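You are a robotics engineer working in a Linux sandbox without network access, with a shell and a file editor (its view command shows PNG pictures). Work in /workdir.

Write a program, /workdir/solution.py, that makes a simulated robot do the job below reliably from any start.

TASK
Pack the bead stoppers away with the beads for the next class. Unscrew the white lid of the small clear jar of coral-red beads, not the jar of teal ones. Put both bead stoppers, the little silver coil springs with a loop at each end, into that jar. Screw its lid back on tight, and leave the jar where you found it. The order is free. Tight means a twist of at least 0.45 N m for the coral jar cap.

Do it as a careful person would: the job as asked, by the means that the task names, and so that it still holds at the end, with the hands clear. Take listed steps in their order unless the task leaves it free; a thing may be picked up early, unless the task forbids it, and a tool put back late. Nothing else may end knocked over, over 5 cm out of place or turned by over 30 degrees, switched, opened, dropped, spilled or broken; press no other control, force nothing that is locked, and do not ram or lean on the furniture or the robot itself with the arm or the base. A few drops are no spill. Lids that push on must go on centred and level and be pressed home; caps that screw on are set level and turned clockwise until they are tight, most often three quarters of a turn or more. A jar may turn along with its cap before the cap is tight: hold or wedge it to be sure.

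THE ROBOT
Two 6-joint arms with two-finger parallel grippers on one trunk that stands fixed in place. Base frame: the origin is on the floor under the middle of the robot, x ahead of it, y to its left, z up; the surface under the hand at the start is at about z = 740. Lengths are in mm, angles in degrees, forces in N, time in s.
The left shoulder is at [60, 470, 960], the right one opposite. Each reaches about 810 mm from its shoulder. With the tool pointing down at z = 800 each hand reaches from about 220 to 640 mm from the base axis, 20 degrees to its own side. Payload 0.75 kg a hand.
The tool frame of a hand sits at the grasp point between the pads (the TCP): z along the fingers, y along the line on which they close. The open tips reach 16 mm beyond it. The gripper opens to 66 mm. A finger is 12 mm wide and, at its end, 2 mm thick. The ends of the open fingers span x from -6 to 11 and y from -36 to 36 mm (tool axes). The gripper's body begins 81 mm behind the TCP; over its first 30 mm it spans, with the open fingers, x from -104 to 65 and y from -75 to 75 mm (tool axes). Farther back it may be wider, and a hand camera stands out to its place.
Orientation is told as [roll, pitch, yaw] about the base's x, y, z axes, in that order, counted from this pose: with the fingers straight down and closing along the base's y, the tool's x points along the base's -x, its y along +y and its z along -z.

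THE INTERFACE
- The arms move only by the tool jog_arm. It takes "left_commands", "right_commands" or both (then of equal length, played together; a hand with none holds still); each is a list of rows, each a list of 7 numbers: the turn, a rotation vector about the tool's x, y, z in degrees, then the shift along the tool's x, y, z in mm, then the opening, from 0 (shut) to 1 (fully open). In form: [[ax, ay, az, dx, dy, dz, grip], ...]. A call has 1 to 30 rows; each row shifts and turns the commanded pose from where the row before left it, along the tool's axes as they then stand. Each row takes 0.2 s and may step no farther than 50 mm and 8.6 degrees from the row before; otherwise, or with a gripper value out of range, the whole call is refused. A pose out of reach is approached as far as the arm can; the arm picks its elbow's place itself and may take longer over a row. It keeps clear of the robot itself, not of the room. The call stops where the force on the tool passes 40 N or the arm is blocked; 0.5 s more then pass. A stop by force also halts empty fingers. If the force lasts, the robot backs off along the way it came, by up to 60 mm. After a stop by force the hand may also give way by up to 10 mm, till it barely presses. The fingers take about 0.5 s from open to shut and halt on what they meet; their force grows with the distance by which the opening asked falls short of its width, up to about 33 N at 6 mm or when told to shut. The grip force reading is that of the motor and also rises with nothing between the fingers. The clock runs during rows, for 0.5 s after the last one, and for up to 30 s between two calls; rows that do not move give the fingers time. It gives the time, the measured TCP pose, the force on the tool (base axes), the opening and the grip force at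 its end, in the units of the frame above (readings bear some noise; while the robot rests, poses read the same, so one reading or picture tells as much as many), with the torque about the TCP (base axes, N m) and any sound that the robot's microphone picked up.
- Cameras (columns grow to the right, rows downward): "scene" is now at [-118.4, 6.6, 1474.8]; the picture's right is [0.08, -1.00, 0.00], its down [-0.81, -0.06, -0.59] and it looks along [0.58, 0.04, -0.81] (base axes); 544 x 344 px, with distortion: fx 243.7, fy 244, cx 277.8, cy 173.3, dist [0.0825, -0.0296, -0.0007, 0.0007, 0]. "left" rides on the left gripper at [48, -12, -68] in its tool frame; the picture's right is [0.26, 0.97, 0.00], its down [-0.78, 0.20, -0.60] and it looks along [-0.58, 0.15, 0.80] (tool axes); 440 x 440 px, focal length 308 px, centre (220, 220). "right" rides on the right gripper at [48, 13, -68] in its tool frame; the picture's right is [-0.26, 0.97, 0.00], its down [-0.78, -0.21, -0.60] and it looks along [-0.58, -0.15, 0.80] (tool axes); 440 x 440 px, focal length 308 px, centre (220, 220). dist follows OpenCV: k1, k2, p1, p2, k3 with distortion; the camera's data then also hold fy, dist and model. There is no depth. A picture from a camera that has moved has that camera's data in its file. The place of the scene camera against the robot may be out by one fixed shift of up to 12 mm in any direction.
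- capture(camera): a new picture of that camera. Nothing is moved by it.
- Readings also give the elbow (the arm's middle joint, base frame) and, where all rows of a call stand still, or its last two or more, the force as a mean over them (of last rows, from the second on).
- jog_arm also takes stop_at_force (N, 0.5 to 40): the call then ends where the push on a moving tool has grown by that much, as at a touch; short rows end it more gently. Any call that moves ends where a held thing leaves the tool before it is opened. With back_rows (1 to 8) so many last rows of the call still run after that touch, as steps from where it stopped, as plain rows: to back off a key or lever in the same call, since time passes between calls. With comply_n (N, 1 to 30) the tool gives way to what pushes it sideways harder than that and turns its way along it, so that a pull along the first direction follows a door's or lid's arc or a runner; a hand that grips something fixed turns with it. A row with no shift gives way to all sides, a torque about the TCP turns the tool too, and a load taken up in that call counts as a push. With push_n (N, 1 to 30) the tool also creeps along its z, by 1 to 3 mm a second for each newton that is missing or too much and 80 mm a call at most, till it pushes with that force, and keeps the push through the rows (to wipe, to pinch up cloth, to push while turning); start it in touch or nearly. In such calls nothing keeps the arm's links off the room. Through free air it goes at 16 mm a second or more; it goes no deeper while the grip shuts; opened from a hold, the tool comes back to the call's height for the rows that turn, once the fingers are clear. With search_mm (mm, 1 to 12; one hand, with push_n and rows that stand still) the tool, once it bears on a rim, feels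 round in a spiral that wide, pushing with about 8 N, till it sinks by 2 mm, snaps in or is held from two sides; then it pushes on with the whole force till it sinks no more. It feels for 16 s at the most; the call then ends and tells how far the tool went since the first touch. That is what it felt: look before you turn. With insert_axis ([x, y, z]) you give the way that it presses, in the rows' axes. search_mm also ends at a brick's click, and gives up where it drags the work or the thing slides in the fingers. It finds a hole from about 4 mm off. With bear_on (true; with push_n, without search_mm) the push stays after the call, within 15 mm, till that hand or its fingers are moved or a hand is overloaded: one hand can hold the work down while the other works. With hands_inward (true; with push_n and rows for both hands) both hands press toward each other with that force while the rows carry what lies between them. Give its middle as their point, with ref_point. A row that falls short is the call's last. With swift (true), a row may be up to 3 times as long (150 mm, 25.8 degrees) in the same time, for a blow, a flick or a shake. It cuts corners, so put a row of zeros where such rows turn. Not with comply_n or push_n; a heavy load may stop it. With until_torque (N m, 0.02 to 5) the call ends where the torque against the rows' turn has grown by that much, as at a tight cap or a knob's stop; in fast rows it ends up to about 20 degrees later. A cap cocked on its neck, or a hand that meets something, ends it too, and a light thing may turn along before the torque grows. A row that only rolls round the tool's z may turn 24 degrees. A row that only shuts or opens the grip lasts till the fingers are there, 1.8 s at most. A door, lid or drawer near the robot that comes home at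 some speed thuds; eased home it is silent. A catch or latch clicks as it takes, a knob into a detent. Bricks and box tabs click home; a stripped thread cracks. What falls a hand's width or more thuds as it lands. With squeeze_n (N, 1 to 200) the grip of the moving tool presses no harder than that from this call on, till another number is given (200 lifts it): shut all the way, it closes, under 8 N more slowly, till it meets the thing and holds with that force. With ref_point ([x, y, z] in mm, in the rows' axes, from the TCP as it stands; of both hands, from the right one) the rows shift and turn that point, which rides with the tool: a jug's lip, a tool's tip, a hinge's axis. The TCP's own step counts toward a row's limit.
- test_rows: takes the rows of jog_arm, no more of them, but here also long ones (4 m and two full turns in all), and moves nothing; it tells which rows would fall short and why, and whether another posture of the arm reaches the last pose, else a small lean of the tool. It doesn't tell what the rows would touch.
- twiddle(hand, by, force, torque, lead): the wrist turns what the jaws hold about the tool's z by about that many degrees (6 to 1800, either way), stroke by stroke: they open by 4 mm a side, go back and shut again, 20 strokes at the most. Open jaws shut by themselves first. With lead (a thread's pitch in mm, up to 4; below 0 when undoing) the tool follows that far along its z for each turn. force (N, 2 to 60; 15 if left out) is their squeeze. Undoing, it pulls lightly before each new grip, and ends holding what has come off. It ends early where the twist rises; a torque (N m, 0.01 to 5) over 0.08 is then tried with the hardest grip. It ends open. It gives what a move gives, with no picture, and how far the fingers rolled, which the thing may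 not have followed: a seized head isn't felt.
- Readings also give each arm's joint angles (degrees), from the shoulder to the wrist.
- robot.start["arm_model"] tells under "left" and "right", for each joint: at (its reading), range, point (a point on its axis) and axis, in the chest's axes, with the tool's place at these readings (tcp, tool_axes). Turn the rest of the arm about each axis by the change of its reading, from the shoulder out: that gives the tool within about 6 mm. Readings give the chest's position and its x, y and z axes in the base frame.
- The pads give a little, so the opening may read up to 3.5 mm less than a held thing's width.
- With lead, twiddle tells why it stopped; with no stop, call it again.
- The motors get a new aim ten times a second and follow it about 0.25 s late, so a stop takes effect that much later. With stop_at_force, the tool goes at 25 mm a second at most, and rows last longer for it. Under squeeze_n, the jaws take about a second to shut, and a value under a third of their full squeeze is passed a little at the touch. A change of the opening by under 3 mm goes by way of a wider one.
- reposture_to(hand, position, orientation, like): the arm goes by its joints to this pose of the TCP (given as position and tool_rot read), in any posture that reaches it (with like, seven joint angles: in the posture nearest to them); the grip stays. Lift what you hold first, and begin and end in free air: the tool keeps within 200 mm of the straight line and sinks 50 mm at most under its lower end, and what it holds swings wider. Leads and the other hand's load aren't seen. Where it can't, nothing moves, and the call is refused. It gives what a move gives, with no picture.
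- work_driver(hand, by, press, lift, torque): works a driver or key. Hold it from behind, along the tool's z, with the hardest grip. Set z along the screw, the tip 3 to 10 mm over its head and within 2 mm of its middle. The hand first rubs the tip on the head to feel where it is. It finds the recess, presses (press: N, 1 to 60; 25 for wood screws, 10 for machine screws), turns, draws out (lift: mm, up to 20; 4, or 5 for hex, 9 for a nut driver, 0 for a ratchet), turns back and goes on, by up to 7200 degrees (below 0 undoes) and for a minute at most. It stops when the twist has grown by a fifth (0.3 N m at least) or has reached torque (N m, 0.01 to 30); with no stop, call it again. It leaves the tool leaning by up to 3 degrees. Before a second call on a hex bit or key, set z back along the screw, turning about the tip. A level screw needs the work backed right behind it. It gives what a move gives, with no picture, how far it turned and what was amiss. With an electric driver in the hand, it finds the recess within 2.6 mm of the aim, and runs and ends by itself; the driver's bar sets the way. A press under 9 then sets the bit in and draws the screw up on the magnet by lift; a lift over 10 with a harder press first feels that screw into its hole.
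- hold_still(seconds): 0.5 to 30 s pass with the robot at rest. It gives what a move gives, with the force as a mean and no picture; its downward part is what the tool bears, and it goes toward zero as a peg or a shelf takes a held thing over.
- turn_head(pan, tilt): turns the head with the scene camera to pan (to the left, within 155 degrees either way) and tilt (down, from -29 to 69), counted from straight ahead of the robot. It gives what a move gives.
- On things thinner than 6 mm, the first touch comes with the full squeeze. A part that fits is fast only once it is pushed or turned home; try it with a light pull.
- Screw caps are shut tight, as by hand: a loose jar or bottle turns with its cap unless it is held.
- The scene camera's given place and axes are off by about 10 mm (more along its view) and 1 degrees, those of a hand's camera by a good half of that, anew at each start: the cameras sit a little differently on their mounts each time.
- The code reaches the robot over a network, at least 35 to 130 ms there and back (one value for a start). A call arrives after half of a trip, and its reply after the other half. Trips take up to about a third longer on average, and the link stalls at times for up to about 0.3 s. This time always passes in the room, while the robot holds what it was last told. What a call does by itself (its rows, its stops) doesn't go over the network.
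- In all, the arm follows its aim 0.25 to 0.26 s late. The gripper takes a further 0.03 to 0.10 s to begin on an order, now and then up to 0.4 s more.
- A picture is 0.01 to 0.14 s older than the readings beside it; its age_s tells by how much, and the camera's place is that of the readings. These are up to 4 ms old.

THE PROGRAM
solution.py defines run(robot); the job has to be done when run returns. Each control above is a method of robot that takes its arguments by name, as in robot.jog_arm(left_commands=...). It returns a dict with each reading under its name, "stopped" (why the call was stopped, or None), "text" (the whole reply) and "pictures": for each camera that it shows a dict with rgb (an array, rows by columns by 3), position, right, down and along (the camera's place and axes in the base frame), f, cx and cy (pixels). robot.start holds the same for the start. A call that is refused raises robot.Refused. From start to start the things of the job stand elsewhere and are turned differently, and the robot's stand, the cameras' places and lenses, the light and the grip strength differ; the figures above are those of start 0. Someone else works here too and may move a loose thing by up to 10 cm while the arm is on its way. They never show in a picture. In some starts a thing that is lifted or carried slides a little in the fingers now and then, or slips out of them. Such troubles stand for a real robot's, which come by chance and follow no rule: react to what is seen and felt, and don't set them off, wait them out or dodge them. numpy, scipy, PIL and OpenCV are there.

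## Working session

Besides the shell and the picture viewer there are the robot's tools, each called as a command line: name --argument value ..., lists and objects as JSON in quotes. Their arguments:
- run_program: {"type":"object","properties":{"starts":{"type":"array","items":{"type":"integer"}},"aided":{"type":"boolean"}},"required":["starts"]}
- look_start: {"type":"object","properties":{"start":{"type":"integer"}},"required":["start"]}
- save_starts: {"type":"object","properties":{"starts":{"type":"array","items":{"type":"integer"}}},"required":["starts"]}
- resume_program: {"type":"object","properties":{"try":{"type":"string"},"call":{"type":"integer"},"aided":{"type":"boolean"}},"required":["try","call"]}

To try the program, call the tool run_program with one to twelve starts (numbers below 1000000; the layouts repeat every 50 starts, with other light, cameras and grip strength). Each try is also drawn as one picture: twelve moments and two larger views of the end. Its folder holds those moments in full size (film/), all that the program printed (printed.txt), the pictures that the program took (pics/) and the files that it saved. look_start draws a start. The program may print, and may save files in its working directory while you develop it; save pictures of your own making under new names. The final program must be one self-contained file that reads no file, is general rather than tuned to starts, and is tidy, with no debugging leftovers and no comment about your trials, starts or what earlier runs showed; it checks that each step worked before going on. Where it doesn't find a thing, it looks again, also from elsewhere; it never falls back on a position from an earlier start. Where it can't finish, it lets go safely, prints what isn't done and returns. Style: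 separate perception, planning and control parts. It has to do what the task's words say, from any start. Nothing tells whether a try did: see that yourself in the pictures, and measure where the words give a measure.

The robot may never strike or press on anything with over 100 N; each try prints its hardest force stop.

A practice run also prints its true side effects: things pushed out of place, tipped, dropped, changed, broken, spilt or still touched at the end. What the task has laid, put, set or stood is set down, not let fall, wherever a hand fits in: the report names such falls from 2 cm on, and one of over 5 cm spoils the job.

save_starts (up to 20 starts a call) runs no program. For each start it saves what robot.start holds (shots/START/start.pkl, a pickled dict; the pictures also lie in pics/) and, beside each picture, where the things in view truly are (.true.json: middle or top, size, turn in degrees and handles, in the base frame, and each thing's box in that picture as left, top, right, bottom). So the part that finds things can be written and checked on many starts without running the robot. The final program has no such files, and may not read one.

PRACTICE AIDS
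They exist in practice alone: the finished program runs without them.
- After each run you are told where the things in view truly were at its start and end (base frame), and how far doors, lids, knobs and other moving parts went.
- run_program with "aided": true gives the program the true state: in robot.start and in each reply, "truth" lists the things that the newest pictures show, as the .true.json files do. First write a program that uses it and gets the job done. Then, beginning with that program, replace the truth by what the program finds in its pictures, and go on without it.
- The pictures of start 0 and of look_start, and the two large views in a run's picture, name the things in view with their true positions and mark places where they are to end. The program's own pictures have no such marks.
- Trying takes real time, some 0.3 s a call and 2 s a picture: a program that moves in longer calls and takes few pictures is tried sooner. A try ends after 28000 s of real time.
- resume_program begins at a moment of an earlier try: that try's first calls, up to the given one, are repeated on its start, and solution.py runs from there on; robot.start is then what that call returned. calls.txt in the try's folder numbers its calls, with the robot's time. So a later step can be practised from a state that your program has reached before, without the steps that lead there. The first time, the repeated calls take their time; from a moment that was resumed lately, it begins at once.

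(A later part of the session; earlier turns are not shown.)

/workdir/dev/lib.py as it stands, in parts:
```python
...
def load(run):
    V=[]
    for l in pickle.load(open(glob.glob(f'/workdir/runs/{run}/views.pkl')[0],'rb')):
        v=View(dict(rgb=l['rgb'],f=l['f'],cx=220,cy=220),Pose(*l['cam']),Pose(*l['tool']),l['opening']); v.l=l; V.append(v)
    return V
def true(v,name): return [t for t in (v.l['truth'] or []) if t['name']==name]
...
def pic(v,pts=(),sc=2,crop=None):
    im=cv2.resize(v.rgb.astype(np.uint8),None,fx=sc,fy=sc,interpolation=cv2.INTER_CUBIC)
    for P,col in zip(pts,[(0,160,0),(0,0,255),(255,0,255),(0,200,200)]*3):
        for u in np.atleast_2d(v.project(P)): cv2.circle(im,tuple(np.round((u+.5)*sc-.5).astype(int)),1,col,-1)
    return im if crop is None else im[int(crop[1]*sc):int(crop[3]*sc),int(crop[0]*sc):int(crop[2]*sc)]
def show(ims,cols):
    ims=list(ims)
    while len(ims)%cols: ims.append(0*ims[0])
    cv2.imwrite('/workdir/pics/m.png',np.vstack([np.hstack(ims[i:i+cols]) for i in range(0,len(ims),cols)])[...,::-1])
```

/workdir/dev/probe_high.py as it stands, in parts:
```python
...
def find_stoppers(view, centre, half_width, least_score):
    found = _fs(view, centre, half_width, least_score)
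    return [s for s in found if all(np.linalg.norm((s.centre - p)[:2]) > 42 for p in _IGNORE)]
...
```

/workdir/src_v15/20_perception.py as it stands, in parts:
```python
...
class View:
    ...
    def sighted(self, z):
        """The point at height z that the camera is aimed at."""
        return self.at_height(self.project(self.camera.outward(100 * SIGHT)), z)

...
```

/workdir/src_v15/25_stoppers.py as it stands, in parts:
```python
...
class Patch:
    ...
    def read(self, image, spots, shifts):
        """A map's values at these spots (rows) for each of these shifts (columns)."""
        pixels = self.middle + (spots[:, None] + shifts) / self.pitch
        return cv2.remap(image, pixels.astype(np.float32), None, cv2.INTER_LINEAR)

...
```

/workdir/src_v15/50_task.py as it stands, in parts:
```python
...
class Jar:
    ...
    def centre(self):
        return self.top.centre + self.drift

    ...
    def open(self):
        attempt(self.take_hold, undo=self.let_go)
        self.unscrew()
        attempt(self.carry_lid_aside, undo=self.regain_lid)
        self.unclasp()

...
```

run_program --starts '[0,4,9,15,22,31,38,43]' --aided true

```text
start 0: the program ran to its end; ended at 623 s after 329 calls; force stops 0; side effects: bead stopper on the floor; picture: runs/072_start0/film.png
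truly, at the start (base frame, mm): coral bead jar middle [350.0, -150.0, 836.0], turned -90.0 degrees; spring bead stopper middle [418.0, 144.0, 745.0], turned 5.0 degrees; spring bead stopper middle [439.0, 37.0, 745.0], turned -92.0 degrees; coral jar cap middle [350.0, -150.0, 869.0], turned -90.0 degrees; acrylic block middle [350.0, -150.0, 770.0], turned -90.0 degrees; silver band ring middle [500.0, 50.0, 742.0], turned -90.0 degrees; silver signet ring middle [500.0, 10.0, 744.0], turned -90.0 degrees; repair dish middle [540.0, 160.0, 752.0], turned -90.0 degrees; silver bangle middle [570.0, 30.0, 743.0], turned -90.0 degrees; round resin pendant middle [530.0, -110.0, 742.0], turned -90.0 degrees; oval resin pendant middle [530.0, -170.0, 742.0], turned -90.0 degrees; bead dish middle [515.0, 310.0, 757.0], turned -90.0 degrees
truly, at the end (base frame, mm): coral bead jar middle [340.0, -154.0, 836.0], turned -78.0 degrees; spring bead stopper middle [256.0, 15.0, 744.0], turned 118.0 degrees; coral jar cap middle [340.0, -154.0, 869.0], turned -78.0 degrees; acrylic block middle [350.0, -150.0, 770.0], turned -90.0 degrees; silver signet ring middle [500.0, 10.0, 744.0], turned -90.0 degrees; silver band ring middle [500.0, 50.0, 742.0], turned -90.0 degrees; silver bangle middle [570.0, 30.0, 743.0], turned -90.0 degrees; repair dish middle [540.0, 160.0, 752.0], turned -90.0 degrees; oval resin pendant middle [530.0, -170.0, 742.0], turned -90.0 degrees; hand mirror middle [585.0, -315.0, 746.0], turned 0.0 degrees; bead scale tare button middle [499.0, -565.0, 759.0], slid to -0.0 (shut 0.0, open 2.0); bead scale middle [585.0, -510.0, 749.0], turned -90.0 degrees; bead dish middle [515.0, 310.0, 757.0], turned -90.0 degrees
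truly, parts that move: turntable key slides from 0 (shut) to 2 (open) mm: -0 at the start, -0 to -0 on the way, -0 at the end; lamp timer key slides from 0 (shut) to 2 (open) mm: -0 at the start, -0 to -0 on the way, -0 at the end; cleaner start key slides from 0 (shut) to 2 (open) mm: -0 at the start, -0 to -0 on the way, -0 at the end; bead scale tare button slides from 0 (shut) to 2 (open) mm: -0 at the start, -0 to -0 on the way, -0 at the end; lamp tray slides from 0 (shut) to 100 (open) mm: 0 at the start, 0 to 0 on the way, 0 at the end; turntable plate turns from 0 (shut) to 360 (open) degrees: -0 at the start, -0 to -0 on the way, -0 at the end; cleaner lid turns from 0 (shut) to 100 (open) degrees: -0 at the start, -0 to -0 on the way, -0 at the end; 10 dollar key slides from 0 (shut) to 2 (open) mm: -0 at the start, -0 to -0 on the way, -0 at the end
drop 0 ([-29, 81, -91], 122, 0) left views 20+4 jar moved 0
drop 1 ([-67, 129, -88], 152, 90) left views 24+4 jar moved 0
drop 2 ([2, 125, -91], -36, 0) left views 28+4 jar moved 0
drop 3 ([-27, 56, -91], -61, 0) left views 32+4 jar moved 0
drop 4 [] LOST views 36+17 jar moved 9
drop 5 ([-30, 60, -91], -62, 0) left views 57+4 jar moved 0
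drop 6 ([-60, 147, -92], 130, 133) left views 61+6 jar moved 0
Not done: the lid is untouched; 2 of 2 stoppers were not seen to go into the jar.

start 4: the program ran to its end; ended at 486 s after 265 calls; force stops 0; side effects: none; picture: runs/072_start4/film.png
truly, at the start (base frame, mm): coral bead jar middle [450.0, -150.0, 836.0], turned -90.0 degrees; spring bead stopper middle [474.0, 100.0, 745.0], turned -90.0 degrees; spring bead stopper middle [527.0, 52.0, 745.0], turned -24.0 degrees; coral jar cap middle [450.0, -150.0, 869.0], turned -90.0 degrees; acrylic block middle [450.0, -150.0, 770.0], turned -90.0 degrees; oval resin pendant middle [630.0, -170.0, 742.0], turned -90.0 degrees; round resin pendant middle [630.0, -110.0, 742.0], turned -90.0 degrees; silver band ring middle [600.0, 50.0, 742.0], turned -90.0 degrees
truly, at the end (base frame, mm): coral bead jar middle [450.0, -151.0, 836.0], turned -90.0 degrees; spring bead stopper middle [474.0, 100.0, 745.0], turned -90.0 degrees; spring bead stopper middle [339.0, 29.0, 745.0], turned -57.0 degrees; coral jar cap middle [450.0, -151.0, 869.0], turned -90.0 degrees; acrylic block middle [450.0, -150.0, 770.0], turned -90.0 degrees; bead scale middle [685.0, -510.0, 749.0], turned -90.0 degrees; hand mirror middle [685.0, -315.0, 746.0], turned 0.0 degrees; oval resin pendant middle [630.0, -170.0, 742.0], turned -90.0 degrees; packing drawer middle [504.0, -437.0, 637.0], slid to 0.0 (shut 0.0, open 340.0); tool drawer middle [504.0, 92.0, 637.0], slid to 0.0 (shut 0.0, open 340.0); coin middle [575.0, -655.0, 741.0], turned -90.0 degrees; round resin pendant middle [630.0, -110.0, 742.0], turned -90.0 degrees; repair dish middle [640.0, 160.0, 752.0], turned -90.0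 degrees; coin middle [575.0, -690.0, 741.0], turned -90.0 degrees; card reader middle [678.0, -690.0, 750.0], turned -90.0 degrees; rubber stamp middle [860.0, -560.0, 779.0], turned -90.0 degrees
truly, parts that move: packing drawer slides from 0 (shut) to 340 (open) mm: 0 at the start, 0 to 0 on the way, 0 at the end; tool drawer slides from 0 (shut) to 340 (open) mm: 0 at the start, 0 to 0 on the way, 0 at the end; bead scale tare button slides from 0 (shut) to 2 (open) mm: -0 at the start, -0 to -0 on the way, -0 at the end; lamp timer key slides from 0 (shut) to 2 (open) mm: -0 at the start, -0 to -0 on the way, -0 at the end; 10 dollar key slides from 0 (shut) to 2 (open) mm: -0 at the start, -0 to -0 on the way, -0 at the end; lamp tray slides from 0 (shut) to 100 (open) mm: 0 at the start, 0 to 0 on the way, 0 at the end; cleaner start key slides from 0 (shut) to 2 (open) mm: -0 at the start, -0 to -0 on the way, -0 at the end; turntable key slides from 0 (shut) to 2 (open) mm: -0 at the start, -0 to -0 on the way, -0 at the end
drop 0 ([-21, 91, -88], -26, 90) left views 19+4 jar moved 0
drop 1 ([1, 56, -91], 76, 180) left views 23+6 jar moved 0
drop 2 ([-127, 0, -91], 143, 0) left views 29+5 jar moved 0
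drop 3 ([-76, 40, -91], 125, 0) left views 34+4 jar moved 0
drop 4 ([13, 77, -91], -94, 0) left views 38+4 jar moved 0
drop 5 ([-51, 46, -91], -36, 0) left views 42+4 jar moved 0
drop 6 ([-82, 68, -91], -31, 180) left views 46+4 jar moved 0
Not done: the lid is untouched; 2 of 2 stoppers were not seen to go into the jar.

start 9: the program ran to its end; ended at 572 s after 292 calls; force stops 0; side effects: none; picture: runs/072_start9/film.png
truly, at the start (base frame, mm): coral bead jar middle [400.0, -150.0, 836.0], turned -90.0 degrees; spring bead stopper middle [373.0, 159.0, 745.0], turned -7.0 degrees; spring bead stopper middle [455.0, 160.0, 745.0], turned -15.0 degrees; coral jar cap middle [400.0, -150.0, 869.0], turned -90.0 degrees; acrylic block middle [400.0, -150.0, 770.0], turned -90.0 degrees; silver band ring middle [550.0, 50.0, 742.0], turned -90.0 degrees; silver signet ring middle [550.0, 10.0, 744.0], turned -90.0 degrees; repair dish middle [590.0, 160.0, 752.0], turned -90.0 degrees
truly, at the end (base frame, mm): coral bead jar middle [401.0, -150.0, 836.0], turned -90.0 degrees; spring bead stopper middle [305.0, 30.0, 745.0], turned 115.0 degrees; spring bead stopper middle [394.0, -105.0, 745.0], turned -152.0 degrees; coral jar cap middle [401.0, -150.0, 869.0], turned -90.0 degrees; acrylic block middle [400.0, -150.0, 770.0], turned -90.0 degrees; hand mirror middle [635.0, -315.0, 746.0], turned 0.0 degrees; bead scale middle [635.0, -510.0, 749.0], turned -90.0 degrees; oval resin pendant middle [580.0, -170.0, 742.0], turned -90.0 degrees; silver signet ring middle [550.0, 10.0, 744.0], turned -90.0 degrees; tool drawer middle [454.0, 92.0, 637.0], slid to 0.0 (shut 0.0, open 340.0); packing drawer middle [454.0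, -437.0, 637.0], slid to 0.0 (shut 0.0, open 340.0); round resin pendant middle [580.0, -110.0, 742.0], turned -90.0 degrees; coin middle [525.0, -655.0, 741.0], turned -90.0 degrees; repair dish middle [590.0, 160.0, 752.0], turned -90.0 degrees; coin middle [525.0, -690.0, 741.0], turned -90.0 degrees; card reader middle [629.0, -690.0, 750.0], turned -90.0 degrees
truly, parts that move: packing drawer slides from 0 (shut) to 340 (open) mm: 0 at the start, 0 to 0 on the way, 0 at the end; tool drawer slides from 0 (shut) to 340 (open) mm: 0 at the start, 0 to 0 on the way, 0 at the end; cleaner start key slides from 0 (shut) to 2 (open) mm: -0 at the start, -0 to -0 on the way, -0 at the end; bead scale tare button slides from 0 (shut) to 2 (open) mm: -0 at the start, -0 to -0 on the way, -0 at the end; lamp timer key slides from 0 (shut) to 2 (open) mm: -0 at the start, -0 to -0 on the way, -0 at the end; lamp tray slides from 0 (shut) to 100 (open) mm: 0 at the start, 0 to 0 on the way, 0 at the end; turntable plate turns from 0 (shut) to 360 (open) degrees: -0 at the start, -0 to -0 on the way, -0 at the end; turntable key slides from 0 (shut) to 2 (open) mm: -0 at the start, -0 to -0 on the way, -0 at the end
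drop 0 ([-84, 150, -91], -44, 0) left views 22+7 jar moved 0
drop 1 ([-84, 150, -91], -44, 0) left views 29+4 jar moved 0
drop 2 ([-84, 150, -91], -44, 0) left views 33+6 jar moved 0
drop 3 ([-43, 53, -91], -65, 0) left views 39+4 jar moved 0
drop 4 ([-63, 43, -88], -41, 90) left views 43+4 jar moved 0
drop 5 ([-63, 43, -88], -41, 90) left views 47+8 jar moved 0
drop 6 ([-86, 68, -91], 110, 180) left views 55+6 jar moved 0
Not done: the lid is untouched; 2 of 2 stoppers were not seen to go into the jar.

start 15: the program ran to its end; ended at 645 s after 346 calls; force stops 1, the hardest at 40 N; side effects: none; picture: runs/072_start15/film.png
truly, at the start (base frame, mm): coral bead jar middle [400.0, -100.0, 836.0], turned -90.0 degrees; spring bead stopper middle [351.0, 234.0, 745.0], turned -6.0 degrees; spring bead stopper middle [421.0, 141.0, 745.0], turned 39.0 degrees; coral jar cap middle [400.0, -100.0, 869.0], turned -90.0 degrees; acrylic block middle [400.0, -100.0, 770.0], turned -90.0 degrees
truly, at the end (base frame, mm): coral bead jar middle [402.0, -105.0, 836.0], turned -86.0 degrees; spring bead stopper middle [296.0, 104.0, 748.0], turned 127.0 degrees; coral jar cap middle [402.0, -105.0, 869.0], turned -86.0 degrees; hand mirror middle [635.0, -265.0, 746.0], turned 0.0 degrees; bead scale middle [635.0, -460.0, 749.0], turned -90.0 degrees; acrylic block middle [402.0, -108.0, 770.0], turned -83.0 degrees; oval resin pendant middle [580.0, -120.0, 742.0], turned -90.0 degrees; bead scale tare button middle [549.0, -515.0, 759.0], slid to -0.0 (shut 0.0, open 2.0); round resin pendant middle [580.0, -60.0, 742.0], turned -90.0 degrees; tool drawer middle [454.0, 142.0, 637.0], slid to 0.0 (shut 0.0, open 340.0); packing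 drawer middle [454.0, -387.0, 637.0], slid to 0.0 (shut 0.0, open 340.0); 10 dollar key middle [568.0, -604.0, 761.0], slid to -0.0 (shut 0.0, open 2.0); repair dish middle [590.0, 210.0, 752.0], turned -90.0 degrees; coin middle [525.0, -605.0, 741.0], turned -90.0 degrees; 25 dollar key middle [568.0, -626.0, 761.0], slid to -0.0 (shut 0.0, open 2.0); turntable plate middle [880.0, -340.0, 774.0], turned to -0.0 degrees (shut 0.0, open 360.0)
truly, parts that move: bead scale tare button slides from 0 (shut) to 2 (open) mm: -0 at the start, -0 to -0 on the way, -0 at the end; tool drawer slides from 0 (shut) to 340 (open) mm: 0 at the start, 0 to 0 on the way, 0 at the end; packing drawer slides from 0 (shut) to 340 (open) mm: 0 at the start, 0 to 0 on the way, 0 at the end; lamp timer key slides from 0 (shut) to 2 (open) mm: -0 at the start, -0 to -0 on the way, -0 at the end; lamp tray slides from 0 (shut) to 100 (open) mm: 0 at the start, 0 to 0 on the way, 0 at the end; cleaner start key slides from 0 (shut) to 2 (open) mm: -0 at the start, -0 to -0 on the way, -0 at the end; 10 dollar key slides from 0 (shut) to 2 (open) mm: -0 at the start, -0 to -0 on the way, -0 at the end; 25 dollar key slides from 0 (shut) to 2 (open) mm: -0 at the start, -0 to -0 on the way, -0 at the end
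drop 0 ([-16, 99, -91], -31, 0) left views 20+4 jar moved 0
drop 1 ([-26, 75, -91], -46, 0) left views 24+4 jar moved 0
drop 2 ([-29, 52, -91], 85, 0) left views 28+13 jar moved 5
drop 3 ([-33, 43, -91], 91, 0) left views 41+6 jar moved 0
drop 4 ([-34, 42, -91], 92, 0) left views 47+8 jar moved 0
drop 5 ([-34, 42, -91], 92, 0) left views 55+8 jar moved 0
drop 6 ([-34, 41, -91], 94, 0) left views 63+8 jar moved 0
Not done: the lid is untouched; 2 of 2 stoppers were not seen to go into the jar.

start 22: the program ran to its end; ended at 692 s after 363 calls; force stops 0; side effects: none; picture: runs/072_start22/film.png
truly, at the start (base frame, mm): coral bead jar middle [400.0, -150.0, 836.0], turned -90.0 degrees; spring bead stopper middle [307.0, 143.0, 745.0], turned -41.0 degrees; spring bead stopper middle [426.0, 81.0, 745.0], turned 135.0 degrees; coral jar cap middle [400.0, -150.0, 869.0], turned -90.0 degrees; acrylic block middle [400.0, -150.0, 770.0], turned -90.0 degrees; silver band ring middle [550.0, 50.0, 742.0], turned -90.0 degrees; silver signet ring middle [550.0, 10.0, 744.0], turned -90.0 degrees; repair dish middle [590.0, 160.0, 752.0], turned -90.0 degrees
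truly, at the end (base frame, mm): coral bead jar middle [400.0, -149.0, 836.0], turned -90.0 degrees; spring bead stopper middle [307.0, 34.0, 745.0], turned 115.0 degrees; spring bead stopper middle [426.0, 81.0, 745.0], turned 135.0 degrees; coral jar cap middle [400.0, -149.0, 869.0], turned -90.0 degrees; acrylic block middle [400.0, -150.0, 770.0], turned -90.0 degrees; oval resin pendant middle [580.0, -170.0, 742.0], turned -90.0 degrees; round resin pendant middle [580.0, -110.0, 742.0], turned -90.0 degrees; hand mirror middle [635.0, -315.0, 746.0], turned 0.0 degrees; silver signet ring middle [550.0, 10.0, 744.0], turned -90.0 degrees; silver band ring middle [550.0, 50.0, 742.0], turned -90.0 degrees; tool drawer middle [454.0, 92.0, 637.0], slid to 0.0 (shut 0.0, open 340.0); silver bangle middle [620.0, 30.0, 743.0], turned -90.0 degrees; repair dish middle [590.0, 160.0, 752.0], turned -90.0 degrees; packing drawer middle [454.0, -437.0, 637.0], slid to 0.0 (shut 0.0, open 340.0); bead scale middle [635.0, -510.0, 749.0], turned -90.0 degrees; lamp tray middle [815.0, -160.0, 759.0], slid to 0.0 (shut 0.0, open 100.0)
truly, parts that move: tool drawer slides from 0 (shut) to 340 (open) mm: 0 at the start, 0 to 0 on the way, 0 at the end; cleaner start key slides from 0 (shut) to 2 (open) mm: -0 at the start, -0 to -0 on the way, -0 at the end; bead scale tare button slides from 0 (shut) to 2 (open) mm: -0 at the start, -0 to -0 on the way, -0 at the end; packing drawer slides from 0 (shut) to 340 (open) mm: 0 at the start, 0 to 0 on the way, 0 at the end; lamp timer key slides from 0 (shut) to 2 (open) mm: -0 at the start, -0 to -0 on the way, -0 at the end; lamp tray slides from 0 (shut) to 100 (open) mm: 0 at the start, 0 to 0 on the way, 0 at the end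; turntable key slides from 0 (shut) to 2 (open) mm: -0 at the start, -0 to -0 on the way, -0 at the end; 10 dollar key slides from 0 (shut) to 2 (open) mm: -0 at the start, -0 to -0 on the way, -0 at the end
drop 0 ([0, 152, -91], 37, 0) left views 19+4 jar moved 0
drop 1 ([-51, 72, -91], -5, 180) left views 23+4 jar moved 0
drop 2 ([-53, 192, -92], 73, 133) left views 27+9 jar moved 0
drop 3 ([-94, 29, -92], 35, 133) left views 36+6 jar moved 0
drop 4 ([-88, 59, -91], 105, 0) left views 42+4 jar moved 0
drop 5 ([-41, 64, -91], 107, 0) left views 46+4 jar moved 0
drop 6 ([18, -132, -91], -87, 0) right views 50+22 jar moved 0
Not done: the lid is untouched; 2 of 2 stoppers were not seen to go into the jar.

start 31: the program ran to its end; ended at 538 s after 302 calls; force stops 0; side effects: none; picture: runs/072_start31/film.png
truly, at the start (base frame, mm): coral bead jar middle [450.0, -150.0, 836.0], turned -90.0 degrees; spring bead stopper middle [454.0, 67.0, 745.0], turned -89.0 degrees; spring bead stopper middle [481.0, 126.0, 745.0], turned 91.0 degrees; coral jar cap middle [450.0, -150.0, 869.0], turned -90.0 degrees; acrylic block middle [450.0, -150.0, 770.0], turned -90.0 degrees
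truly, at the end (base frame, mm): coral bead jar middle [449.0, -150.0, 836.0], turned -90.0 degrees; spring bead stopper middle [371.0, 35.0, 745.0], turned -53.0 degrees; spring bead stopper middle [481.0, 126.0, 745.0], turned 91.0 degrees; coral jar cap middle [449.0, -150.0, 869.0], turned -90.0 degrees; acrylic block middle [450.0, -150.0, 770.0], turned -90.0 degrees; hand mirror middle [685.0, -315.0, 746.0], turned 0.0 degrees; bead scale middle [685.0, -510.0, 749.0], turned -90.0 degrees; silver band ring middle [600.0, 50.0, 742.0], turned -90.0 degrees; oval resin pendant middle [630.0, -170.0, 742.0], turned -90.0 degrees; tool drawer middle [504.0, 92.0, 637.0], slid to 0.0 (shut 0.0, open 340.0); packing drawer middle [504.0, -437.0, 637.0], slid to 0.0 (shut 0.0, open 340.0); round resin pendant middle [630.0, -110.0, 742.0], turned -90.0 degrees; coin middle [575.0, -655.0, 741.0], turned -90.0 degrees; repair dish middle [640.0, 160.0, 752.0], turned -90.0 degrees; silver bangle middle [670.0, 30.0, 743.0], turned -90.0 degrees; coin middle [575.0, -690.0, 741.0], turned -90.0 degrees
truly, parts that move: tool drawer slides from 0 (shut) to 340 (open) mm: 0 at the start, 0 to 0 on the way, 0 at the end; cleaner start key slides from 0 (shut) to 2 (open) mm: -0 at the start, -0 to -0 on the way, -0 at the end; packing drawer slides from 0 (shut) to 340 (open) mm: 0 at the start, 0 to 0 on the way, 0 at the end; bead scale tare button slides from 0 (shut) to 2 (open) mm: -0 at the start, -0 to -0 on the way, -0 at the end; lamp timer key slides from 0 (shut) to 2 (open) mm: -0 at the start, -0 to -0 on the way, -0 at the end; lamp tray slides from 0 (shut) to 100 (open) mm: 0 at the start, 0 to 0 on the way, 0 at the end; turntable key slides from 0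 (shut) to 2 (open) mm: -0 at the start, -0 to -0 on the way, -0 at the end; 10 dollar key slides from 0 (shut) to 2 (open) mm: -0 at the start, -0 to -0 on the way, -0 at the end
drop 0 ([-34, 84, -91], -120, 0) left views 21+4 jar moved 0
drop 1 ([-38, 66, -91], -56, 0) left views 25+4 jar moved 0
drop 2 ([-111, 123, -91], 142, 0) left views 29+4 jar moved 0
drop 3 ([-18, 102, -91], -179, 0) left views 33+4 jar moved 0
drop 4 ([-34, 75, -91], 63, 0) left views 37+6 jar moved 0
drop 5 ([-43, 92, -88], 134, 90) left views 43+4 jar moved 0
drop 6 ([-43, 65, -88], 118, 90) left views 47+4 jar moved 0
Not done: the lid is untouched; 2 of 2 stoppers were not seen to go into the jar.

start 38: the program ran to its end; ended at 652 s after 342 calls; force stops 0; side effects: none; picture: runs/072_start38/film.png
truly, at the start (base frame, mm): coral bead jar middle [450.0, -200.0, 836.0], turned -90.0 degrees; spring bead stopper middle [431.0, 85.0, 745.0], turned 102.0 degrees; spring bead stopper middle [484.0, 43.0, 745.0], turned -132.0 degrees; coral jar cap middle [450.0, -200.0, 869.0], turned -90.0 degrees; acrylic block middle [450.0, -200.0, 770.0], turned -90.0 degrees; oval resin pendant middle [630.0, -220.0, 742.0], turned -90.0 degrees; round resin pendant middle [630.0, -160.0, 742.0], turned -90.0 degrees; silver band ring middle [600.0, 0.0, 742.0], turned -90.0 degrees
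truly, at the end (base frame, mm): coral bead jar middle [438.0, -187.0, 836.0], turned -90.0 degrees; coral jar cap middle [438.0, -187.0, 869.0], turned -90.0 degrees; acrylic block middle [450.0, -200.0, 770.0], turned -90.0 degrees; bead scale tare button middle [599.0, -615.0, 759.0], slid to -0.0 (shut 0.0, open 2.0); 10 dollar key middle [618.0, -704.0, 761.0], slid to -0.0 (shut 0.0, open 2.0); coin middle [575.0, -705.0, 741.0], turned -90.0 degrees; bead scale middle [685.0, -560.0, 749.0], turned -90.0 degrees; 25 dollar key middle [618.0, -726.0, 761.0], slid to -0.0 (shut 0.0, open 2.0); coin middle [575.0, -740.0, 741.0], turned -90.0 degrees; 50 dollar key middle [618.0, -748.0, 761.0], slid to -0.0 (shut 0.0, open 2.0); reader OK key middle [618.0, -774.0, 761.0], slid to -0.0 (shut 0.0, open 2.0); coin middle [575.0, -775.0, 741.0], turned -90.0 degrees; card reader middle [679.0, -740.0, 750.0], turned -90.0 degrees; round resin pendant middle [630.0, -160.0, 742.0], turned -90.0 degrees; packing drawer middle [504.0, -487.0, 637.0], slid to 0.0 (shut 0.0, open 340.0); tool drawer middle [504.0, 42.0, 637.0], slid to 0.0 (shut 0.0, open 340.0)
truly, parts that move: packing drawer slides from 0 (shut) to 340 (open) mm: 0 at the start, 0 to 0 on the way, 0 at the end; tool drawer slides from 0 (shut) to 340 (open) mm: 0 at the start, 0 to 0 on the way, 0 at the end; cleaner start key slides from 0 (shut) to 2 (open) mm: -0 at the start, -0 to -0 on the way, -0 at the end; bead scale tare button slides from 0 (shut) to 2 (open) mm: -0 at the start, -0 to -0 on the way, -0 at the end; lamp timer key slides from 0 (shut) to 2 (open) mm: -0 at the start, -0 to -0 on the way, -0 at the end; lamp tray slides from 0 (shut) to 100 (open) mm: 0 at the start, 0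 to 0 on the way, 0 at the end; turntable key slides from 0 (shut) to 2 (open) mm: -0 at the start, -0 to -0 on the way, -0 at the end; reader OK key slides from 0 (shut) to 2 (open) mm: -0 at the start, -0 to -0 on the way, -0 at the end
drop 0 ([-64, 70, -88], -4, 90) left views 22+6 jar moved 0
drop 1 ([-233, 118, -785], 82, 180) LOST views 28+16 jar moved 0
drop 2 ([-86, 137, -92], -169, 133) left views 48+4 jar moved 0
drop 3 ([-109, 12, -91], 110, 0) LOST views 52+33 jar moved 0
Not done: the lid is untouched; 2 of 2 stoppers were not seen to go into the jar.

start 43: the program ran to its end; ended at 748 s after 372 calls; force stops 0; side effects: none; picture: runs/072_start43/film.png
truly, at the start (base frame, mm): coral bead jar middle [350.0, -200.0, 836.0], turned -90.0 degrees; spring bead stopper middle [239.0, 15.0, 745.0], turned 23.0 degrees; spring bead stopper middle [396.0, 98.0, 745.0], turned 12.0 degrees; coral jar cap middle [350.0, -200.0, 869.0], turned -90.0 degrees; acrylic block middle [350.0, -200.0, 770.0], turned -90.0 degrees; silver band ring middle [500.0, 0.0, 742.0], turned -90.0 degrees; silver signet ring middle [500.0, -40.0, 744.0], turned -90.0 degrees; repair dish middle [540.0, 110.0, 752.0], turned -90.0 degrees; silver bangle middle [570.0, -20.0, 743.0], turned -90.0 degrees; round resin pendant middle [530.0, -160.0, 742.0], turned -90.0 degrees; bead dish middle [515.0, 260.0, 757.0], turned -90.0 degrees
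truly, at the end (base frame, mm): coral bead jar middle [350.0, -201.0, 836.0], turned -90.0 degrees; spring bead stopper middle [239.0, 15.0, 745.0], turned 23.0 degrees; spring bead stopper middle [306.0, -9.0, 745.0], turned 114.0 degrees; coral jar cap middle [350.0, -201.0, 869.0], turned -90.0 degrees; oval resin pendant middle [530.0, -220.0, 742.0], turned -90.0 degrees; hand mirror middle [585.0, -365.0, 746.0], turned 0.0 degrees; acrylic block middle [350.0, -200.0, 770.0], turned -90.0 degrees; round resin pendant middle [531.0, -160.0, 742.0], turned -92.0 degrees; silver band ring middle [500.0, 0.0, 742.0], turned -90.0 degrees; silver signet ring middle [500.0, -40.0, 744.0], turned -90.0 degrees; repair dish middle [540.0, 110.0, 752.0], turned -90.0 degrees; silver bangle middle [570.0, -20.0, 743.0], turned -90.0 degrees; bead scale middle [585.0, -560.0, 749.0], turned -90.0 degrees; lamp tray middle [765.0, -210.0, 759.0], slid to 0.0 (shut 0.0, open 100.0); resin curing lamp middle [800.0, -210.0, 782.0], turned -90.0 degrees; bead dish middle [515.0, 260.0, 757.0], turned -90.0 degrees
truly, parts that move: cleaner start key slides from 0 (shut) to 2 (open) mm: -0 at the start, -0 to -0 on the way, -0 at the end; lamp timer key slides from 0 (shut) to 2 (open) mm: -0 at the start, -0 to -0 on the way, -0 at the end; lamp tray slides from 0 (shut) to 100 (open) mm: 0 at the start, 0 to 0 on the way, 0 at the end; bead scale tare button slides from 0 (shut) to 2 (open) mm: -0 at the start, -0 to -0 on the way, -0 at the end; turntable key slides from 0 (shut) to 2 (open) mm: -0 at the start, -0 to -0 on the way, -0 at the end; turntable plate turns from 0 (shut) to 360 (open) degrees: -0 at the start, -0 to -0 on the way, -0 at the end; cleaner lid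 turns from 0 (shut) to 100 (open) degrees: -0 at the start, -0 to -0 on the way, -0 at the end; 10 dollar key slides from 0 (shut) to 2 (open) mm: -0 at the start, -0 to -0 on the way, -0 at the end
drop 0 ([-23, 75, -91], -161, 180) left views 19+6 jar moved 0
drop 1 ([-5, 59, -91], 31, 0) left views 25+6 jar moved 0
drop 2 ([-46, 72, -91], 0, 0) left views 31+6 jar moved 0
drop 3 ([-30, 50, -91], -69, 0) left views 37+4 jar moved 0
drop 4 ([-40, 66, -91], -83, 0) left views 41+4 jar moved 1
drop 5 ([156, 45, -91], -109, 0) right views 45+25 jar moved 0
drop 6 ([-45, 83, -91], -75, 0) left views 70+4 jar moved 0
Not done: the lid is untouched; 2 of 2 stoppers were not seen to go into the jar.
```

```bash
cd /workdir; cp final_v15.py solution.py
```

```text
(no output)
```

```bash
cd /workdir; f() { awk -v n="## DROP $2 " 'index($0,n){p=1} p{print substr($0,1,175)} p&&/OUTCOME/{exit}' runs/072_start$1/trace.txt | grep -v "centre_in\|try_for\|reposture\|note  op" | sed 's/ op [0-9./]*//' | head -$3; }; f 38 3 60; echo; f 15 2 40; echo; f 0 4 6
```

```text
## DROP 3 [ 386.1 -112.9  909.5]
437 note st[ 313.1 -190.7  744.6] h105 r15 s0.168 v53  
   l settle<4.0 n2 miss[ 0.7 -0.7  0.2] q[53.5 63. ] 
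   track st[ 320.5 -172.1  754.4] h107 r15 s0.206 [19.2 10.9 50.7] v54
   l settle<2.0 n1 miss[ 0.1 -0.3 -0.7] q[57.  59.3] 
   track st[ 321.8 -170.3  753.4] h107 r15 s0.203 [13.   0.8 33.4] v55
   l settle<1.5 n2 miss[-0.2  0.7 -0.8] q[59.3 56.8] 
   track st[ 321.3 -166.9  754.2] h107 r15 s0.194 [12.7 -0.5 19.2] v56
   l settle<1.4 n3 miss[-0.4  0.3  0. ] q[58.6 58. ] 
464 come_down  v56  
   ## left opening 13.7 -> 13.0 at 466.7 pos [319.9, -166.0, 761.6]
467 pinch st[ 321.3 -166.9  754.2] h107 r15 s0.194 v56  
   !! left 468.7 stopped in row 7 (left hand): the held thing left the tool; the commanded pose is now the  F[1.1, -0.4, 0.8] T[0.37, 0.14, 0.17] q[ 69.5  59.4  56.5 -15.6  24
   ## left opening 13.0 -> 0.0 at 468.7 pos [320.7, -166.2, 778.9]
474 pick  v56  ead jar[438, -187, 836]y-90t0 jar cap[438, -187, 869]y-90t0 stopper[385, -222, 744]y140t133
477 note st[ 360.2 -245.2  744.6] h132 r242 s0.080 v57  
477 rake [ 360.2 -245.2  744.6] v57  
482 note st[ 366.7 -243.5  744.6] h135 r242 s0.097 v58  
482 rake [ 366.7 -243.5  744.6] v58  
486 note st[ 365.9 -242.6  744.6] h135 r242 s0.108 v59  
486 rake [ 365.9 -242.6  744.6] v59  
489 note st[ 366.5 -242.5  744.6] h135 r242 s0.100 v60  
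489 rake [ 366.5 -242.5  744.6] v60  
525 fetch  v68  
538 note st[ 379.1 -215.4  744.6] h142 r242 s0.112 v69  
   r settle<4.0 n1 miss[-0.7  1.   1.4] q[ 25.2 115.1] 
   track st[ 373.6 -208.6  744.6] h324 r105 s0.146 [-11.2  -0.4  67.2] v70
   r settle<2.0 n1 miss[ 1.  -0.3  0.5] q[ 29.9 115.2] 
   track st[ 374.4 -209.2  744.6] h324 r105 s0.135 [-4.6  1.7 35.9] v71
   r settle<1.5 n2 miss[ 0.6  0.5 -0.5] q[ 31.8 114.7] 
   track st[ 375.2 -209.8  744.6] h325 r105 s0.128 [-3.2  2.  23.4] v72
   r settle<1.4 n2 miss[0.3 0.2 1. ] q[ 31.4 115.2] 
566 come_down  v72  
   ## right opening 14.5 -> 9.0 at 569.4 pos [370.4, -204.1, 758.4]
569 pinch st[ 375.2 -209.8  744.6] h325 r105 s0.128 v72  
573 pick mid[ 2.   0.  10.8] v72  ead jar[438, -187, 836]y-90t0 jar cap[438, -187, 869]y-90t0 stopper[383, -222, 793]y138t99
573 fetch mid[ 2.   0.  10.8] v72  
   r settle<4 n1 miss[ 0.2 -1.4  2.3] q[38.4 86.7] 
597 lay_down [342.  -75.8 744.6] v73  
600 note st[341.9 -69.6 744.6] h232 r105 s0.079 v74  
600 pass_over True v74  
652 fetch  v84  
## OUTCOME drop 3 ([-109, 12, -91], 110, 0) LOST views 52+33 jar moved 0

## DROP 2 [360.6 -52.1 945.5]
240 note st[370.4 -59.2 744.6] h82 r15 s0.166 v28  
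   l settle<4.0 n1 miss[ 0.7 -0.1  1.7] q[41.2 87.6] 
   track st[365.3 -48.6 744.6] h82 r15 s0.193 [19.7 -8.7 62.6] v29
   l settle<2.0 n2 miss[-1.5  0.1  0.5] q[45.2 86.1] 
   track st[364.6 -48.1 744.6] h82 r15 s0.218 [12.6 -0.6 34. ] v30
   l settle<1.5 n2 miss[-0.5 -0.  -0.6] q[47.4 83.9] 
   track st[364.8 -44.6 747. ] h82 r15 s0.199 [12.4 -0.8 17.5] v31
   l settle<1.4 n4 miss[ 1.4 -1.8  2.3] q[46.6 84.4] 
271 come_down  v31  
   ## left opening 14.0 -> 13.1 at 274.4 pos [368.5, -42.5, 756.3]
274 pinch st[364.8 -44.6 747. ] h82 r15 s0.199 v31  
   !! left 275.7 stopped in row 4 (left hand): the held thing left the tool; the commanded pose is now the  F[-5.9, 7.3, 5.8] T[0.06, 0.03, -0.18] q[ 51.6  47.6  83.5  60.8  2
   ## left opening 13.1 -> 0.1 at 275.7 pos [369.7, -43.5, 770.9]
281 pick  v31  ead jar[402, -105, 836]y-86t0 jar cap[402, -105, 869]y-86t0 stopper[369, -63, 745]y91t0
286 note st[367.1 -73.6 744.6] h90 r15 s0.148 v32  
286 rake [367.1 -73.6 744.6] v32  
290 note st[367.9 -73.5 744.6] h90 r15 s0.157 v33  
290 rake [367.9 -73.5 744.6] v33  
295 note st[367.6 -73.7 744.6] h90 r15 s0.165 v34  
295 rake [367.6 -73.7 744.6] v34  
308 note st[423.  138.  744.6] h218 r195 s0.144 v37  
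   l settle<4.0 n3 miss[ 2.5 -2.  -1. ] q[36.4 84. ] 
   track st[420.7 134.1 751.5] h36 r15 s0.176 [ 7.7  1.8 63.5] v38
   l settle<2.0 n4 miss[-0.6  1.8 -3.7] q[39.3 85.2] 
   track st[420.  132.7 750.6] h35 r15 s0.171 [ 4.7 -2.7 34.6] v39
   l settle<1.5 n4 miss[-0.6  0.5  0. ] q[40.4 85.1] 
   track st[420.5 132.4 748.5] h35 r15 s0.169 [ 2.1 -1.4 27.5] v40
   l settle<1.4 n3 miss[-0.2  1.  -0.8] q[40.9 84.9] 
346 come_down  v40  
   ## left opening 18.0 -> 14.4 at 353.1 pos [422.1, 134.5, 755.8]
353 pinch st[420.5 132.4 748.5] h35 r15 s0.169 v40  
357 pick mid[ 2.5 -0.  11.4] v40  ead jar[402, -105, 836]y-86t0 jar cap[402, -105, 869]y-86t0 stopper[423, 139, 793]y38t1
357 fetch mid[ 2.5 -0.  11.4] v40  
## OUTCOME drop 2 ([-29, 52, -91], 85, 0) left views 28+13 jar moved 5

## DROP 4 [ 307.9 -102.7  937.5]
389 fetch  v45  
438 fetch  v52  
438 pass_over False v52  
## OUTCOME drop 4 [] LOST views 36+17 jar moved 9
```

```bash
cd /workdir; cat > /tmp/t.py <<'E'
exec(open('/workdir/dev/lib.py').read())
V=load('072_start38')
for i in (53,56,73,74,75,76,77):
    v=V[i-1] 
    print(i,v.l['side'],v.l['time'],v.tool.p.round(),[(t['centre'],t['yaw'],t['tilt']) for t in true(v,'spring bead stopper')])
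    if i>72: print([(s.centre.round(),round(s.score,3)) for s in find_stoppers(v,v.sighted(744.6),160,0.02)])
show([pic(V[i-1],[],1) for i in (53,56,73,74,75,76)],3)
E
python3 /tmp/t.py; sed -n '/## DROP 3/,/OUTCOME/p' runs/072_start38/trace.txt | tail -22 | cut -c1-150
```

```text
53 left 431.4 [338. -46. 913.] [([329.0, -175.0, 745.0], 110.0, 0)]
56 left 451.1 [ 315. -160.  787.] [([329.0, -175.0, 745.0], 110.0, 0)]
73 right 558.3 [ 368. -205.  767.] [([385.0, -222.0, 744.0], 140.0, 133)]
[(array([ 376., -210.,  745.]), np.float64(0.049)), (array([ 412., -211.,  745.]), np.float64(0.021))]
74 right 582.0 [324. -44. 938.] [([325.0, -55.0, 924.0], 52.0, 93), ([205.0, -69.0, 51.0], 82.0, 180)]
[(array([281.,  76., 745.]), np.float64(0.051))]
75 right 600.5 [323. -66. 942.] [([351.0, -84.0, 744.0], 53.0, 133), ([205.0, -69.0, 51.0], 82.0, 180)]
[(array([342., -70., 745.]), np.float64(0.079)), (array([ 419., -153.,  745.]), np.float64(0.029))]
76 left 609.8 [302. -20. 916.] [([351.0, -84.0, 744.0], 53.0, 133), ([205.0, -69.0, 51.0], 82.0, 180)]
[(array([330., -98., 745.]), np.float64(0.057))]
77 left 614.7 [482. 187. 922.] [([351.0, -84.0, 744.0], 53.0, 133), ([205.0, -69.0, 51.0], 82.0, 180)]
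[(array([636., 329., 745.]), np.float64(0.033)), (array([606., 334., 745.]), np.float64(0.023))]
569 pinch st[ 375.2 -209.8  744.6] h325 r105 s0.128 op 66.2/9.0 v72  
573 pick mid[ 2.   0.  10.8] op 66.2/9.0 v72  ead jar[438, -187, 836]y-90t0 jar cap[438, -187, 869]y-90t0 stopper[383, -222, 793]y138t99
573 try_for mid[ 2.   0.  10.8] op 66.2/9.0 v72  
573 fetch mid[ 2.   0.  10.8] op 66.2/9.0 v72  
    reposture right 577.0 -> 577.8 moved [-0.1  0.  -0.   0.   0.  -0.2]
   r settle<4 n1 miss[ 0.2 -1.4  2.3] q[38.4 86.7] 
597 lay_down [342.  -75.8 744.6] op 66.2/65.8 v73  
    reposture right 597.4 -> 598.3 moved [ 0.  -0.   0.  -0.2 -0.1 -0. ]
600 note st[341.9 -69.6 744.6] h232 r105 s0.079 op 66.2/65.8 v74  
600 pass_over True op 66.2/65.8 v74  
610 note  op 66.2/65.8 v75  
615 note  op 66.2/65.8 v76  
619 note  op 66.2/65.8 v77  
623 note  op 66.2/65.8 v78  
628 note  op 66.2/65.8 v79  
632 note  op 66.2/65.8 v80  
638 note  op 66.2/65.8 v81  
642 note  op 66.2/65.8 v82  
648 note  op 66.2/65.8 v83  
652 note  op 66.2/65.8 v84  
652 fetch  op 66.2/65.8 v84  
## OUTCOME drop 3 ([-109, 12, -91], 110, 0) LOST views 52+33 jar moved 0
```

View /workdir/pics/m.png

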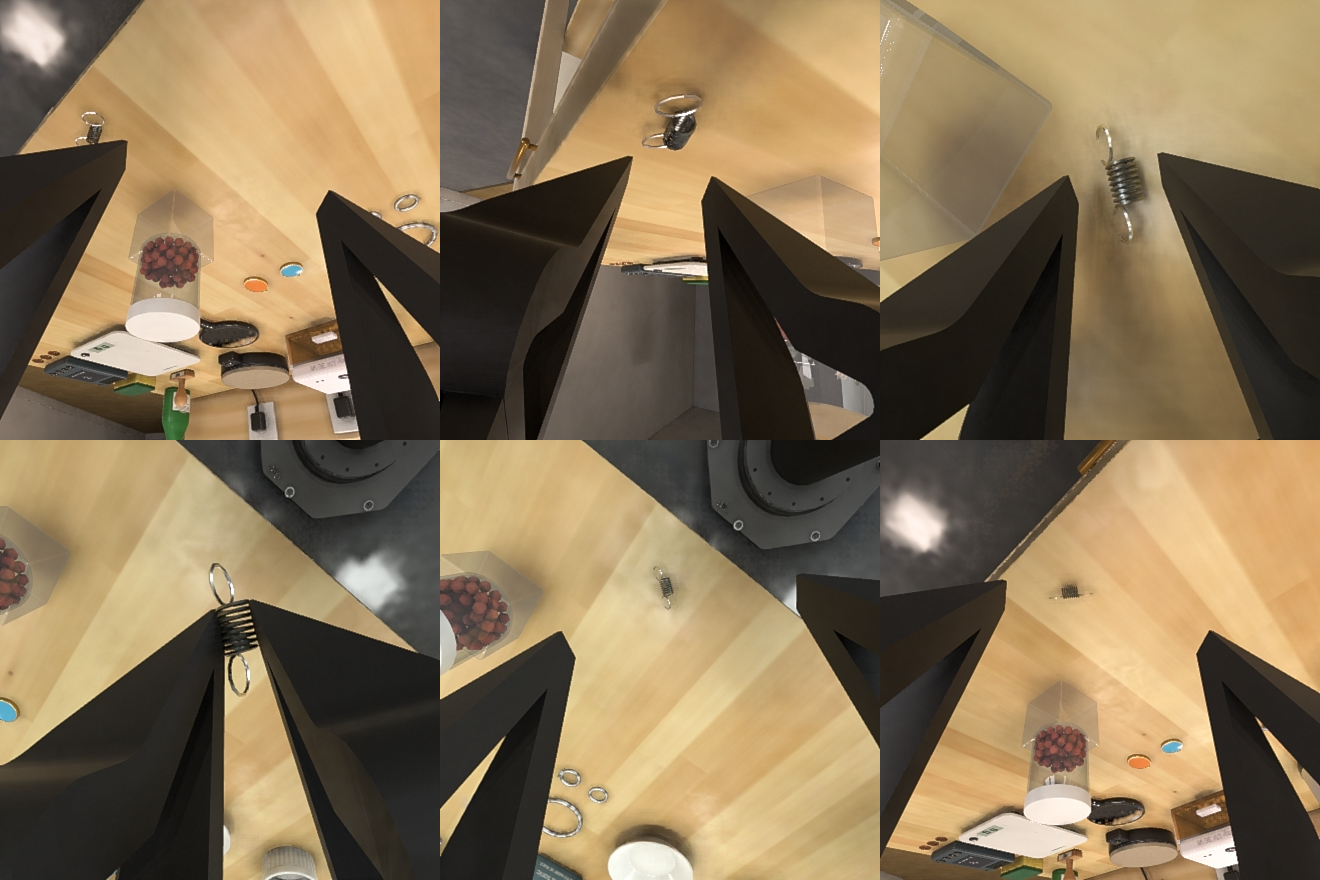

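```bash
cd /workdir; for r in 014_start33 016_start14 023_start62 023_start65 033_start115 048_start90 048_start93 050_start159 031_start85 053_start185 054_start214; do echo "== $r"; awk '/left the tool/{p=1;n=0} p&&/opening .* pos|note st|track st/{print substr($0,1,110); n++; if(n>=2)p=0}' runs/$r/trace.txt; done; sed -n 76,120p runs/048_start90/trace.txt | cut -c1-120 | grep -v "settle" | head -40
```

```text
== 014_start33
   ## left opening 14.5 -> 0.0 at 247.5 pos [437.0, -14.4, 912.6]
265 note st[403.7  83.1 744.7] h150 s0.14 op 65.8/58.2 v36  
== 016_start14
   ## left opening 7.9 -> 0.0 at 182.8 pos [472.1, -31.6, 920.0]
199 note st[396.6 -31.  744.7] h255 s0.18 st[484.6 -67.  744.7] h270 s0.08 op 66.1/55.8 v26  
== 023_start62
   ## left opening 14.5 -> 0.2 at 194.2 pos [307.8, 167.5, 778.3]
202 note st[297.  174.  744.7] h75 s0.17 op 66.0/55.9 v30  
   ## left opening 14.4 -> 0.0 at 228.5 pos [347.7, -77.5, 904.3]
== 023_start65
   ## left opening 13.9 -> 0.1 at 149.2 pos [359.6, -45.4, 930.4]
160 note st[419.  141.  744.7] h30 s0.15 st[488.  -21.  744.7] h150 s0.15 op 65.8/58.8 v24  
== 033_start115
   ## left opening 14.2 -> 0.0 at 199.4 pos [355.2, 224.8, 901.8]
204 note st[280.4 244.5 744.7] h255 s0.09 op 66.1/58.9 v28  
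== 048_start90
   ## left opening 14.3 -> 0.0 at 200.7 pos [331.3, -51.3, 938.8]
   ## right opening 57.8 -> 57.1 at 238.0 pos [488.9, -509.6, 918.4]
== 048_start93
   ## left opening 13.8 -> 0.0 at 139.3 pos [361.8, -32.5, 918.9]
150 note st[248.3  15.5 744.7] h30 s0.18 st[ 381.3 -138.5  744.7] h300 s0.13 op 65.7/57.0 v23  
== 050_start159
   ## left opening 14.2 -> 0.0 at 191.3 pos [371.6, -1.8, 847.3]
211 note st[423.6   0.3 744.7] h0 s0.15 op 65.9/58.9 v32  
== 031_start85
   ## left opening 14.2 -> 0.0 at 207.0 pos [459.8, -18.3, 780.0]
237 note st[355.5  98.9 744.7] h60 s0.19 op 65.9/58.5 v34  
== 053_start185
   ## left opening 15.5 -> 0.0 at 190.0 pos [459.2, -18.8, 775.7]
200 note st[451.8  -8.8 744.7] h45 s0.13 op 65.9/58.5 v28  
   ## left opening 14.0 -> 0.4 at 235.6 pos [450.2, -7.7, 795.6]
244 note st[447.7   5.3 744.7] h45 s0.11 op 65.9/58.5 v32  
== 054_start214
   ## left opening 24.0 -> 0.0 at 176.6 pos [529.1, 46.0, 765.3]
192 note st[514.7  56.6 744.7] h60 s0.21 st[401.7 -20.4 744.7] h255 s0.13 op 66.1/56.5 v25  
    reposture left 196.7 -> 197.6 moved [-0.  -0.1 -0.   0.1  0.2  0.1]
   !! left 200.7 stopped in row 13 (left hand): the held thing left the tool; the commanded pose is now the F[-0.7, 3.4,
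   ## left opening 14.3 -> 0.0 at 200.7 pos [331.3, -51.3, 938.8]
   ## sound 200.7 ['heard: thud']
    reposture left 200.7 -> 201.5 moved [-0.   0.1  0.2  0.   0.   0.2]
204 inspect  [ 351.3 -144.8  816.5] op 0.0/58.0 v28 drift[ 0.6 -1.4  0. ] ead jar[351, -152, 836]y-90t0 jar cap[479, -36
204 put_in False op 0.0/58.0 v28  
207 inspect  [ 350.9 -144.   816.5] op 65.8/58.0 v29 drift[ 0.2 -0.6  0. ] ead jar[351, -152, 836]y-90t0 jar cap[479, -3
207 metal 100.53 op 65.8/58.0 v29  
209 note  op 65.8/58.0 v30  
212 note  op 65.8/58.0 v31  
216 note  op 65.8/58.0 v32  
219 note  op 65.8/57.8 v33  
223 note  op 65.8/57.8 v34  
227 note  op 65.8/57.8 v35  
231 note  op 65.8/57.8 v36  
234 note  op 65.8/57.8 v37  
   ## right opening 57.8 -> 57.1 at 238.0 pos [488.9, -509.6, 918.4]
242 note  op 65.8/57.1 v38  
245 note  op 65.8/57.1 v39  
245 fetch  op 65.8/57.1 v39  
245 pack False op 65.8/57.1 v39  
251 inspect  [ 351.4 -144.6  816.5] op 65.8/57.1 v40 drift[ 0.7 -1.2  0. ] ead jar[351, -152, 836]y-90t0 jar cap[492, -5
266 centre_by_beads [ 346.7 -153.6  860. ] op 65.8/56.8 v41  
277 clasp  op 51.8/56.8 v41  
277 centre_by_beads [ 347.5 -154.7  859.5] op 51.8/56.8 v42  
277 note_seat  op 51.8/56.8 v42  
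277 hold_open  op 51.8/56.8 v42  
281 check_lid_held  op 51.8/56.8 v42  
281 lid_in_hand lid[ 2.  -0.   9.9] ax[1.2 0.7] s1.00 op 51.8/56.8 v43  ead jar[350, -153, 837]y-90t0 jar cap[350, -153,
284 check_lid_held  op 51.8/56.8 v43  
284 lid_over_seat lid[ 347.4 -155.4  871.2] ax[-0.  -0.1] s0.00 lid[ 349.3 -155.5  878.3] ax[-0.9  0.3] s0.88 op 51.8/56
291 check_lid_held  op 51.8/56.8 v44  
291 lid_over_seat lid[ 347.4 -155.6  871.5] ax[-0.  -0.1] s0.00 lid[ 347.1 -155.2  871.2] ax[-0.1  0.3] s0.88 op 51.8/56
291 line_up_lid [ 0.3 -0.5  0.3] op 51.8/56.8 v45  
295 lid_over_seat lid[ 348.6 -155.1  862.7] ax[-0.  -0.4] s0.00 lid[ 350.2 -153.4  865.5] ax[3.1 2.8] s0.83 op 51.8/57.1
295 lid_lies_at False op 51.8/57.1 v46  
```

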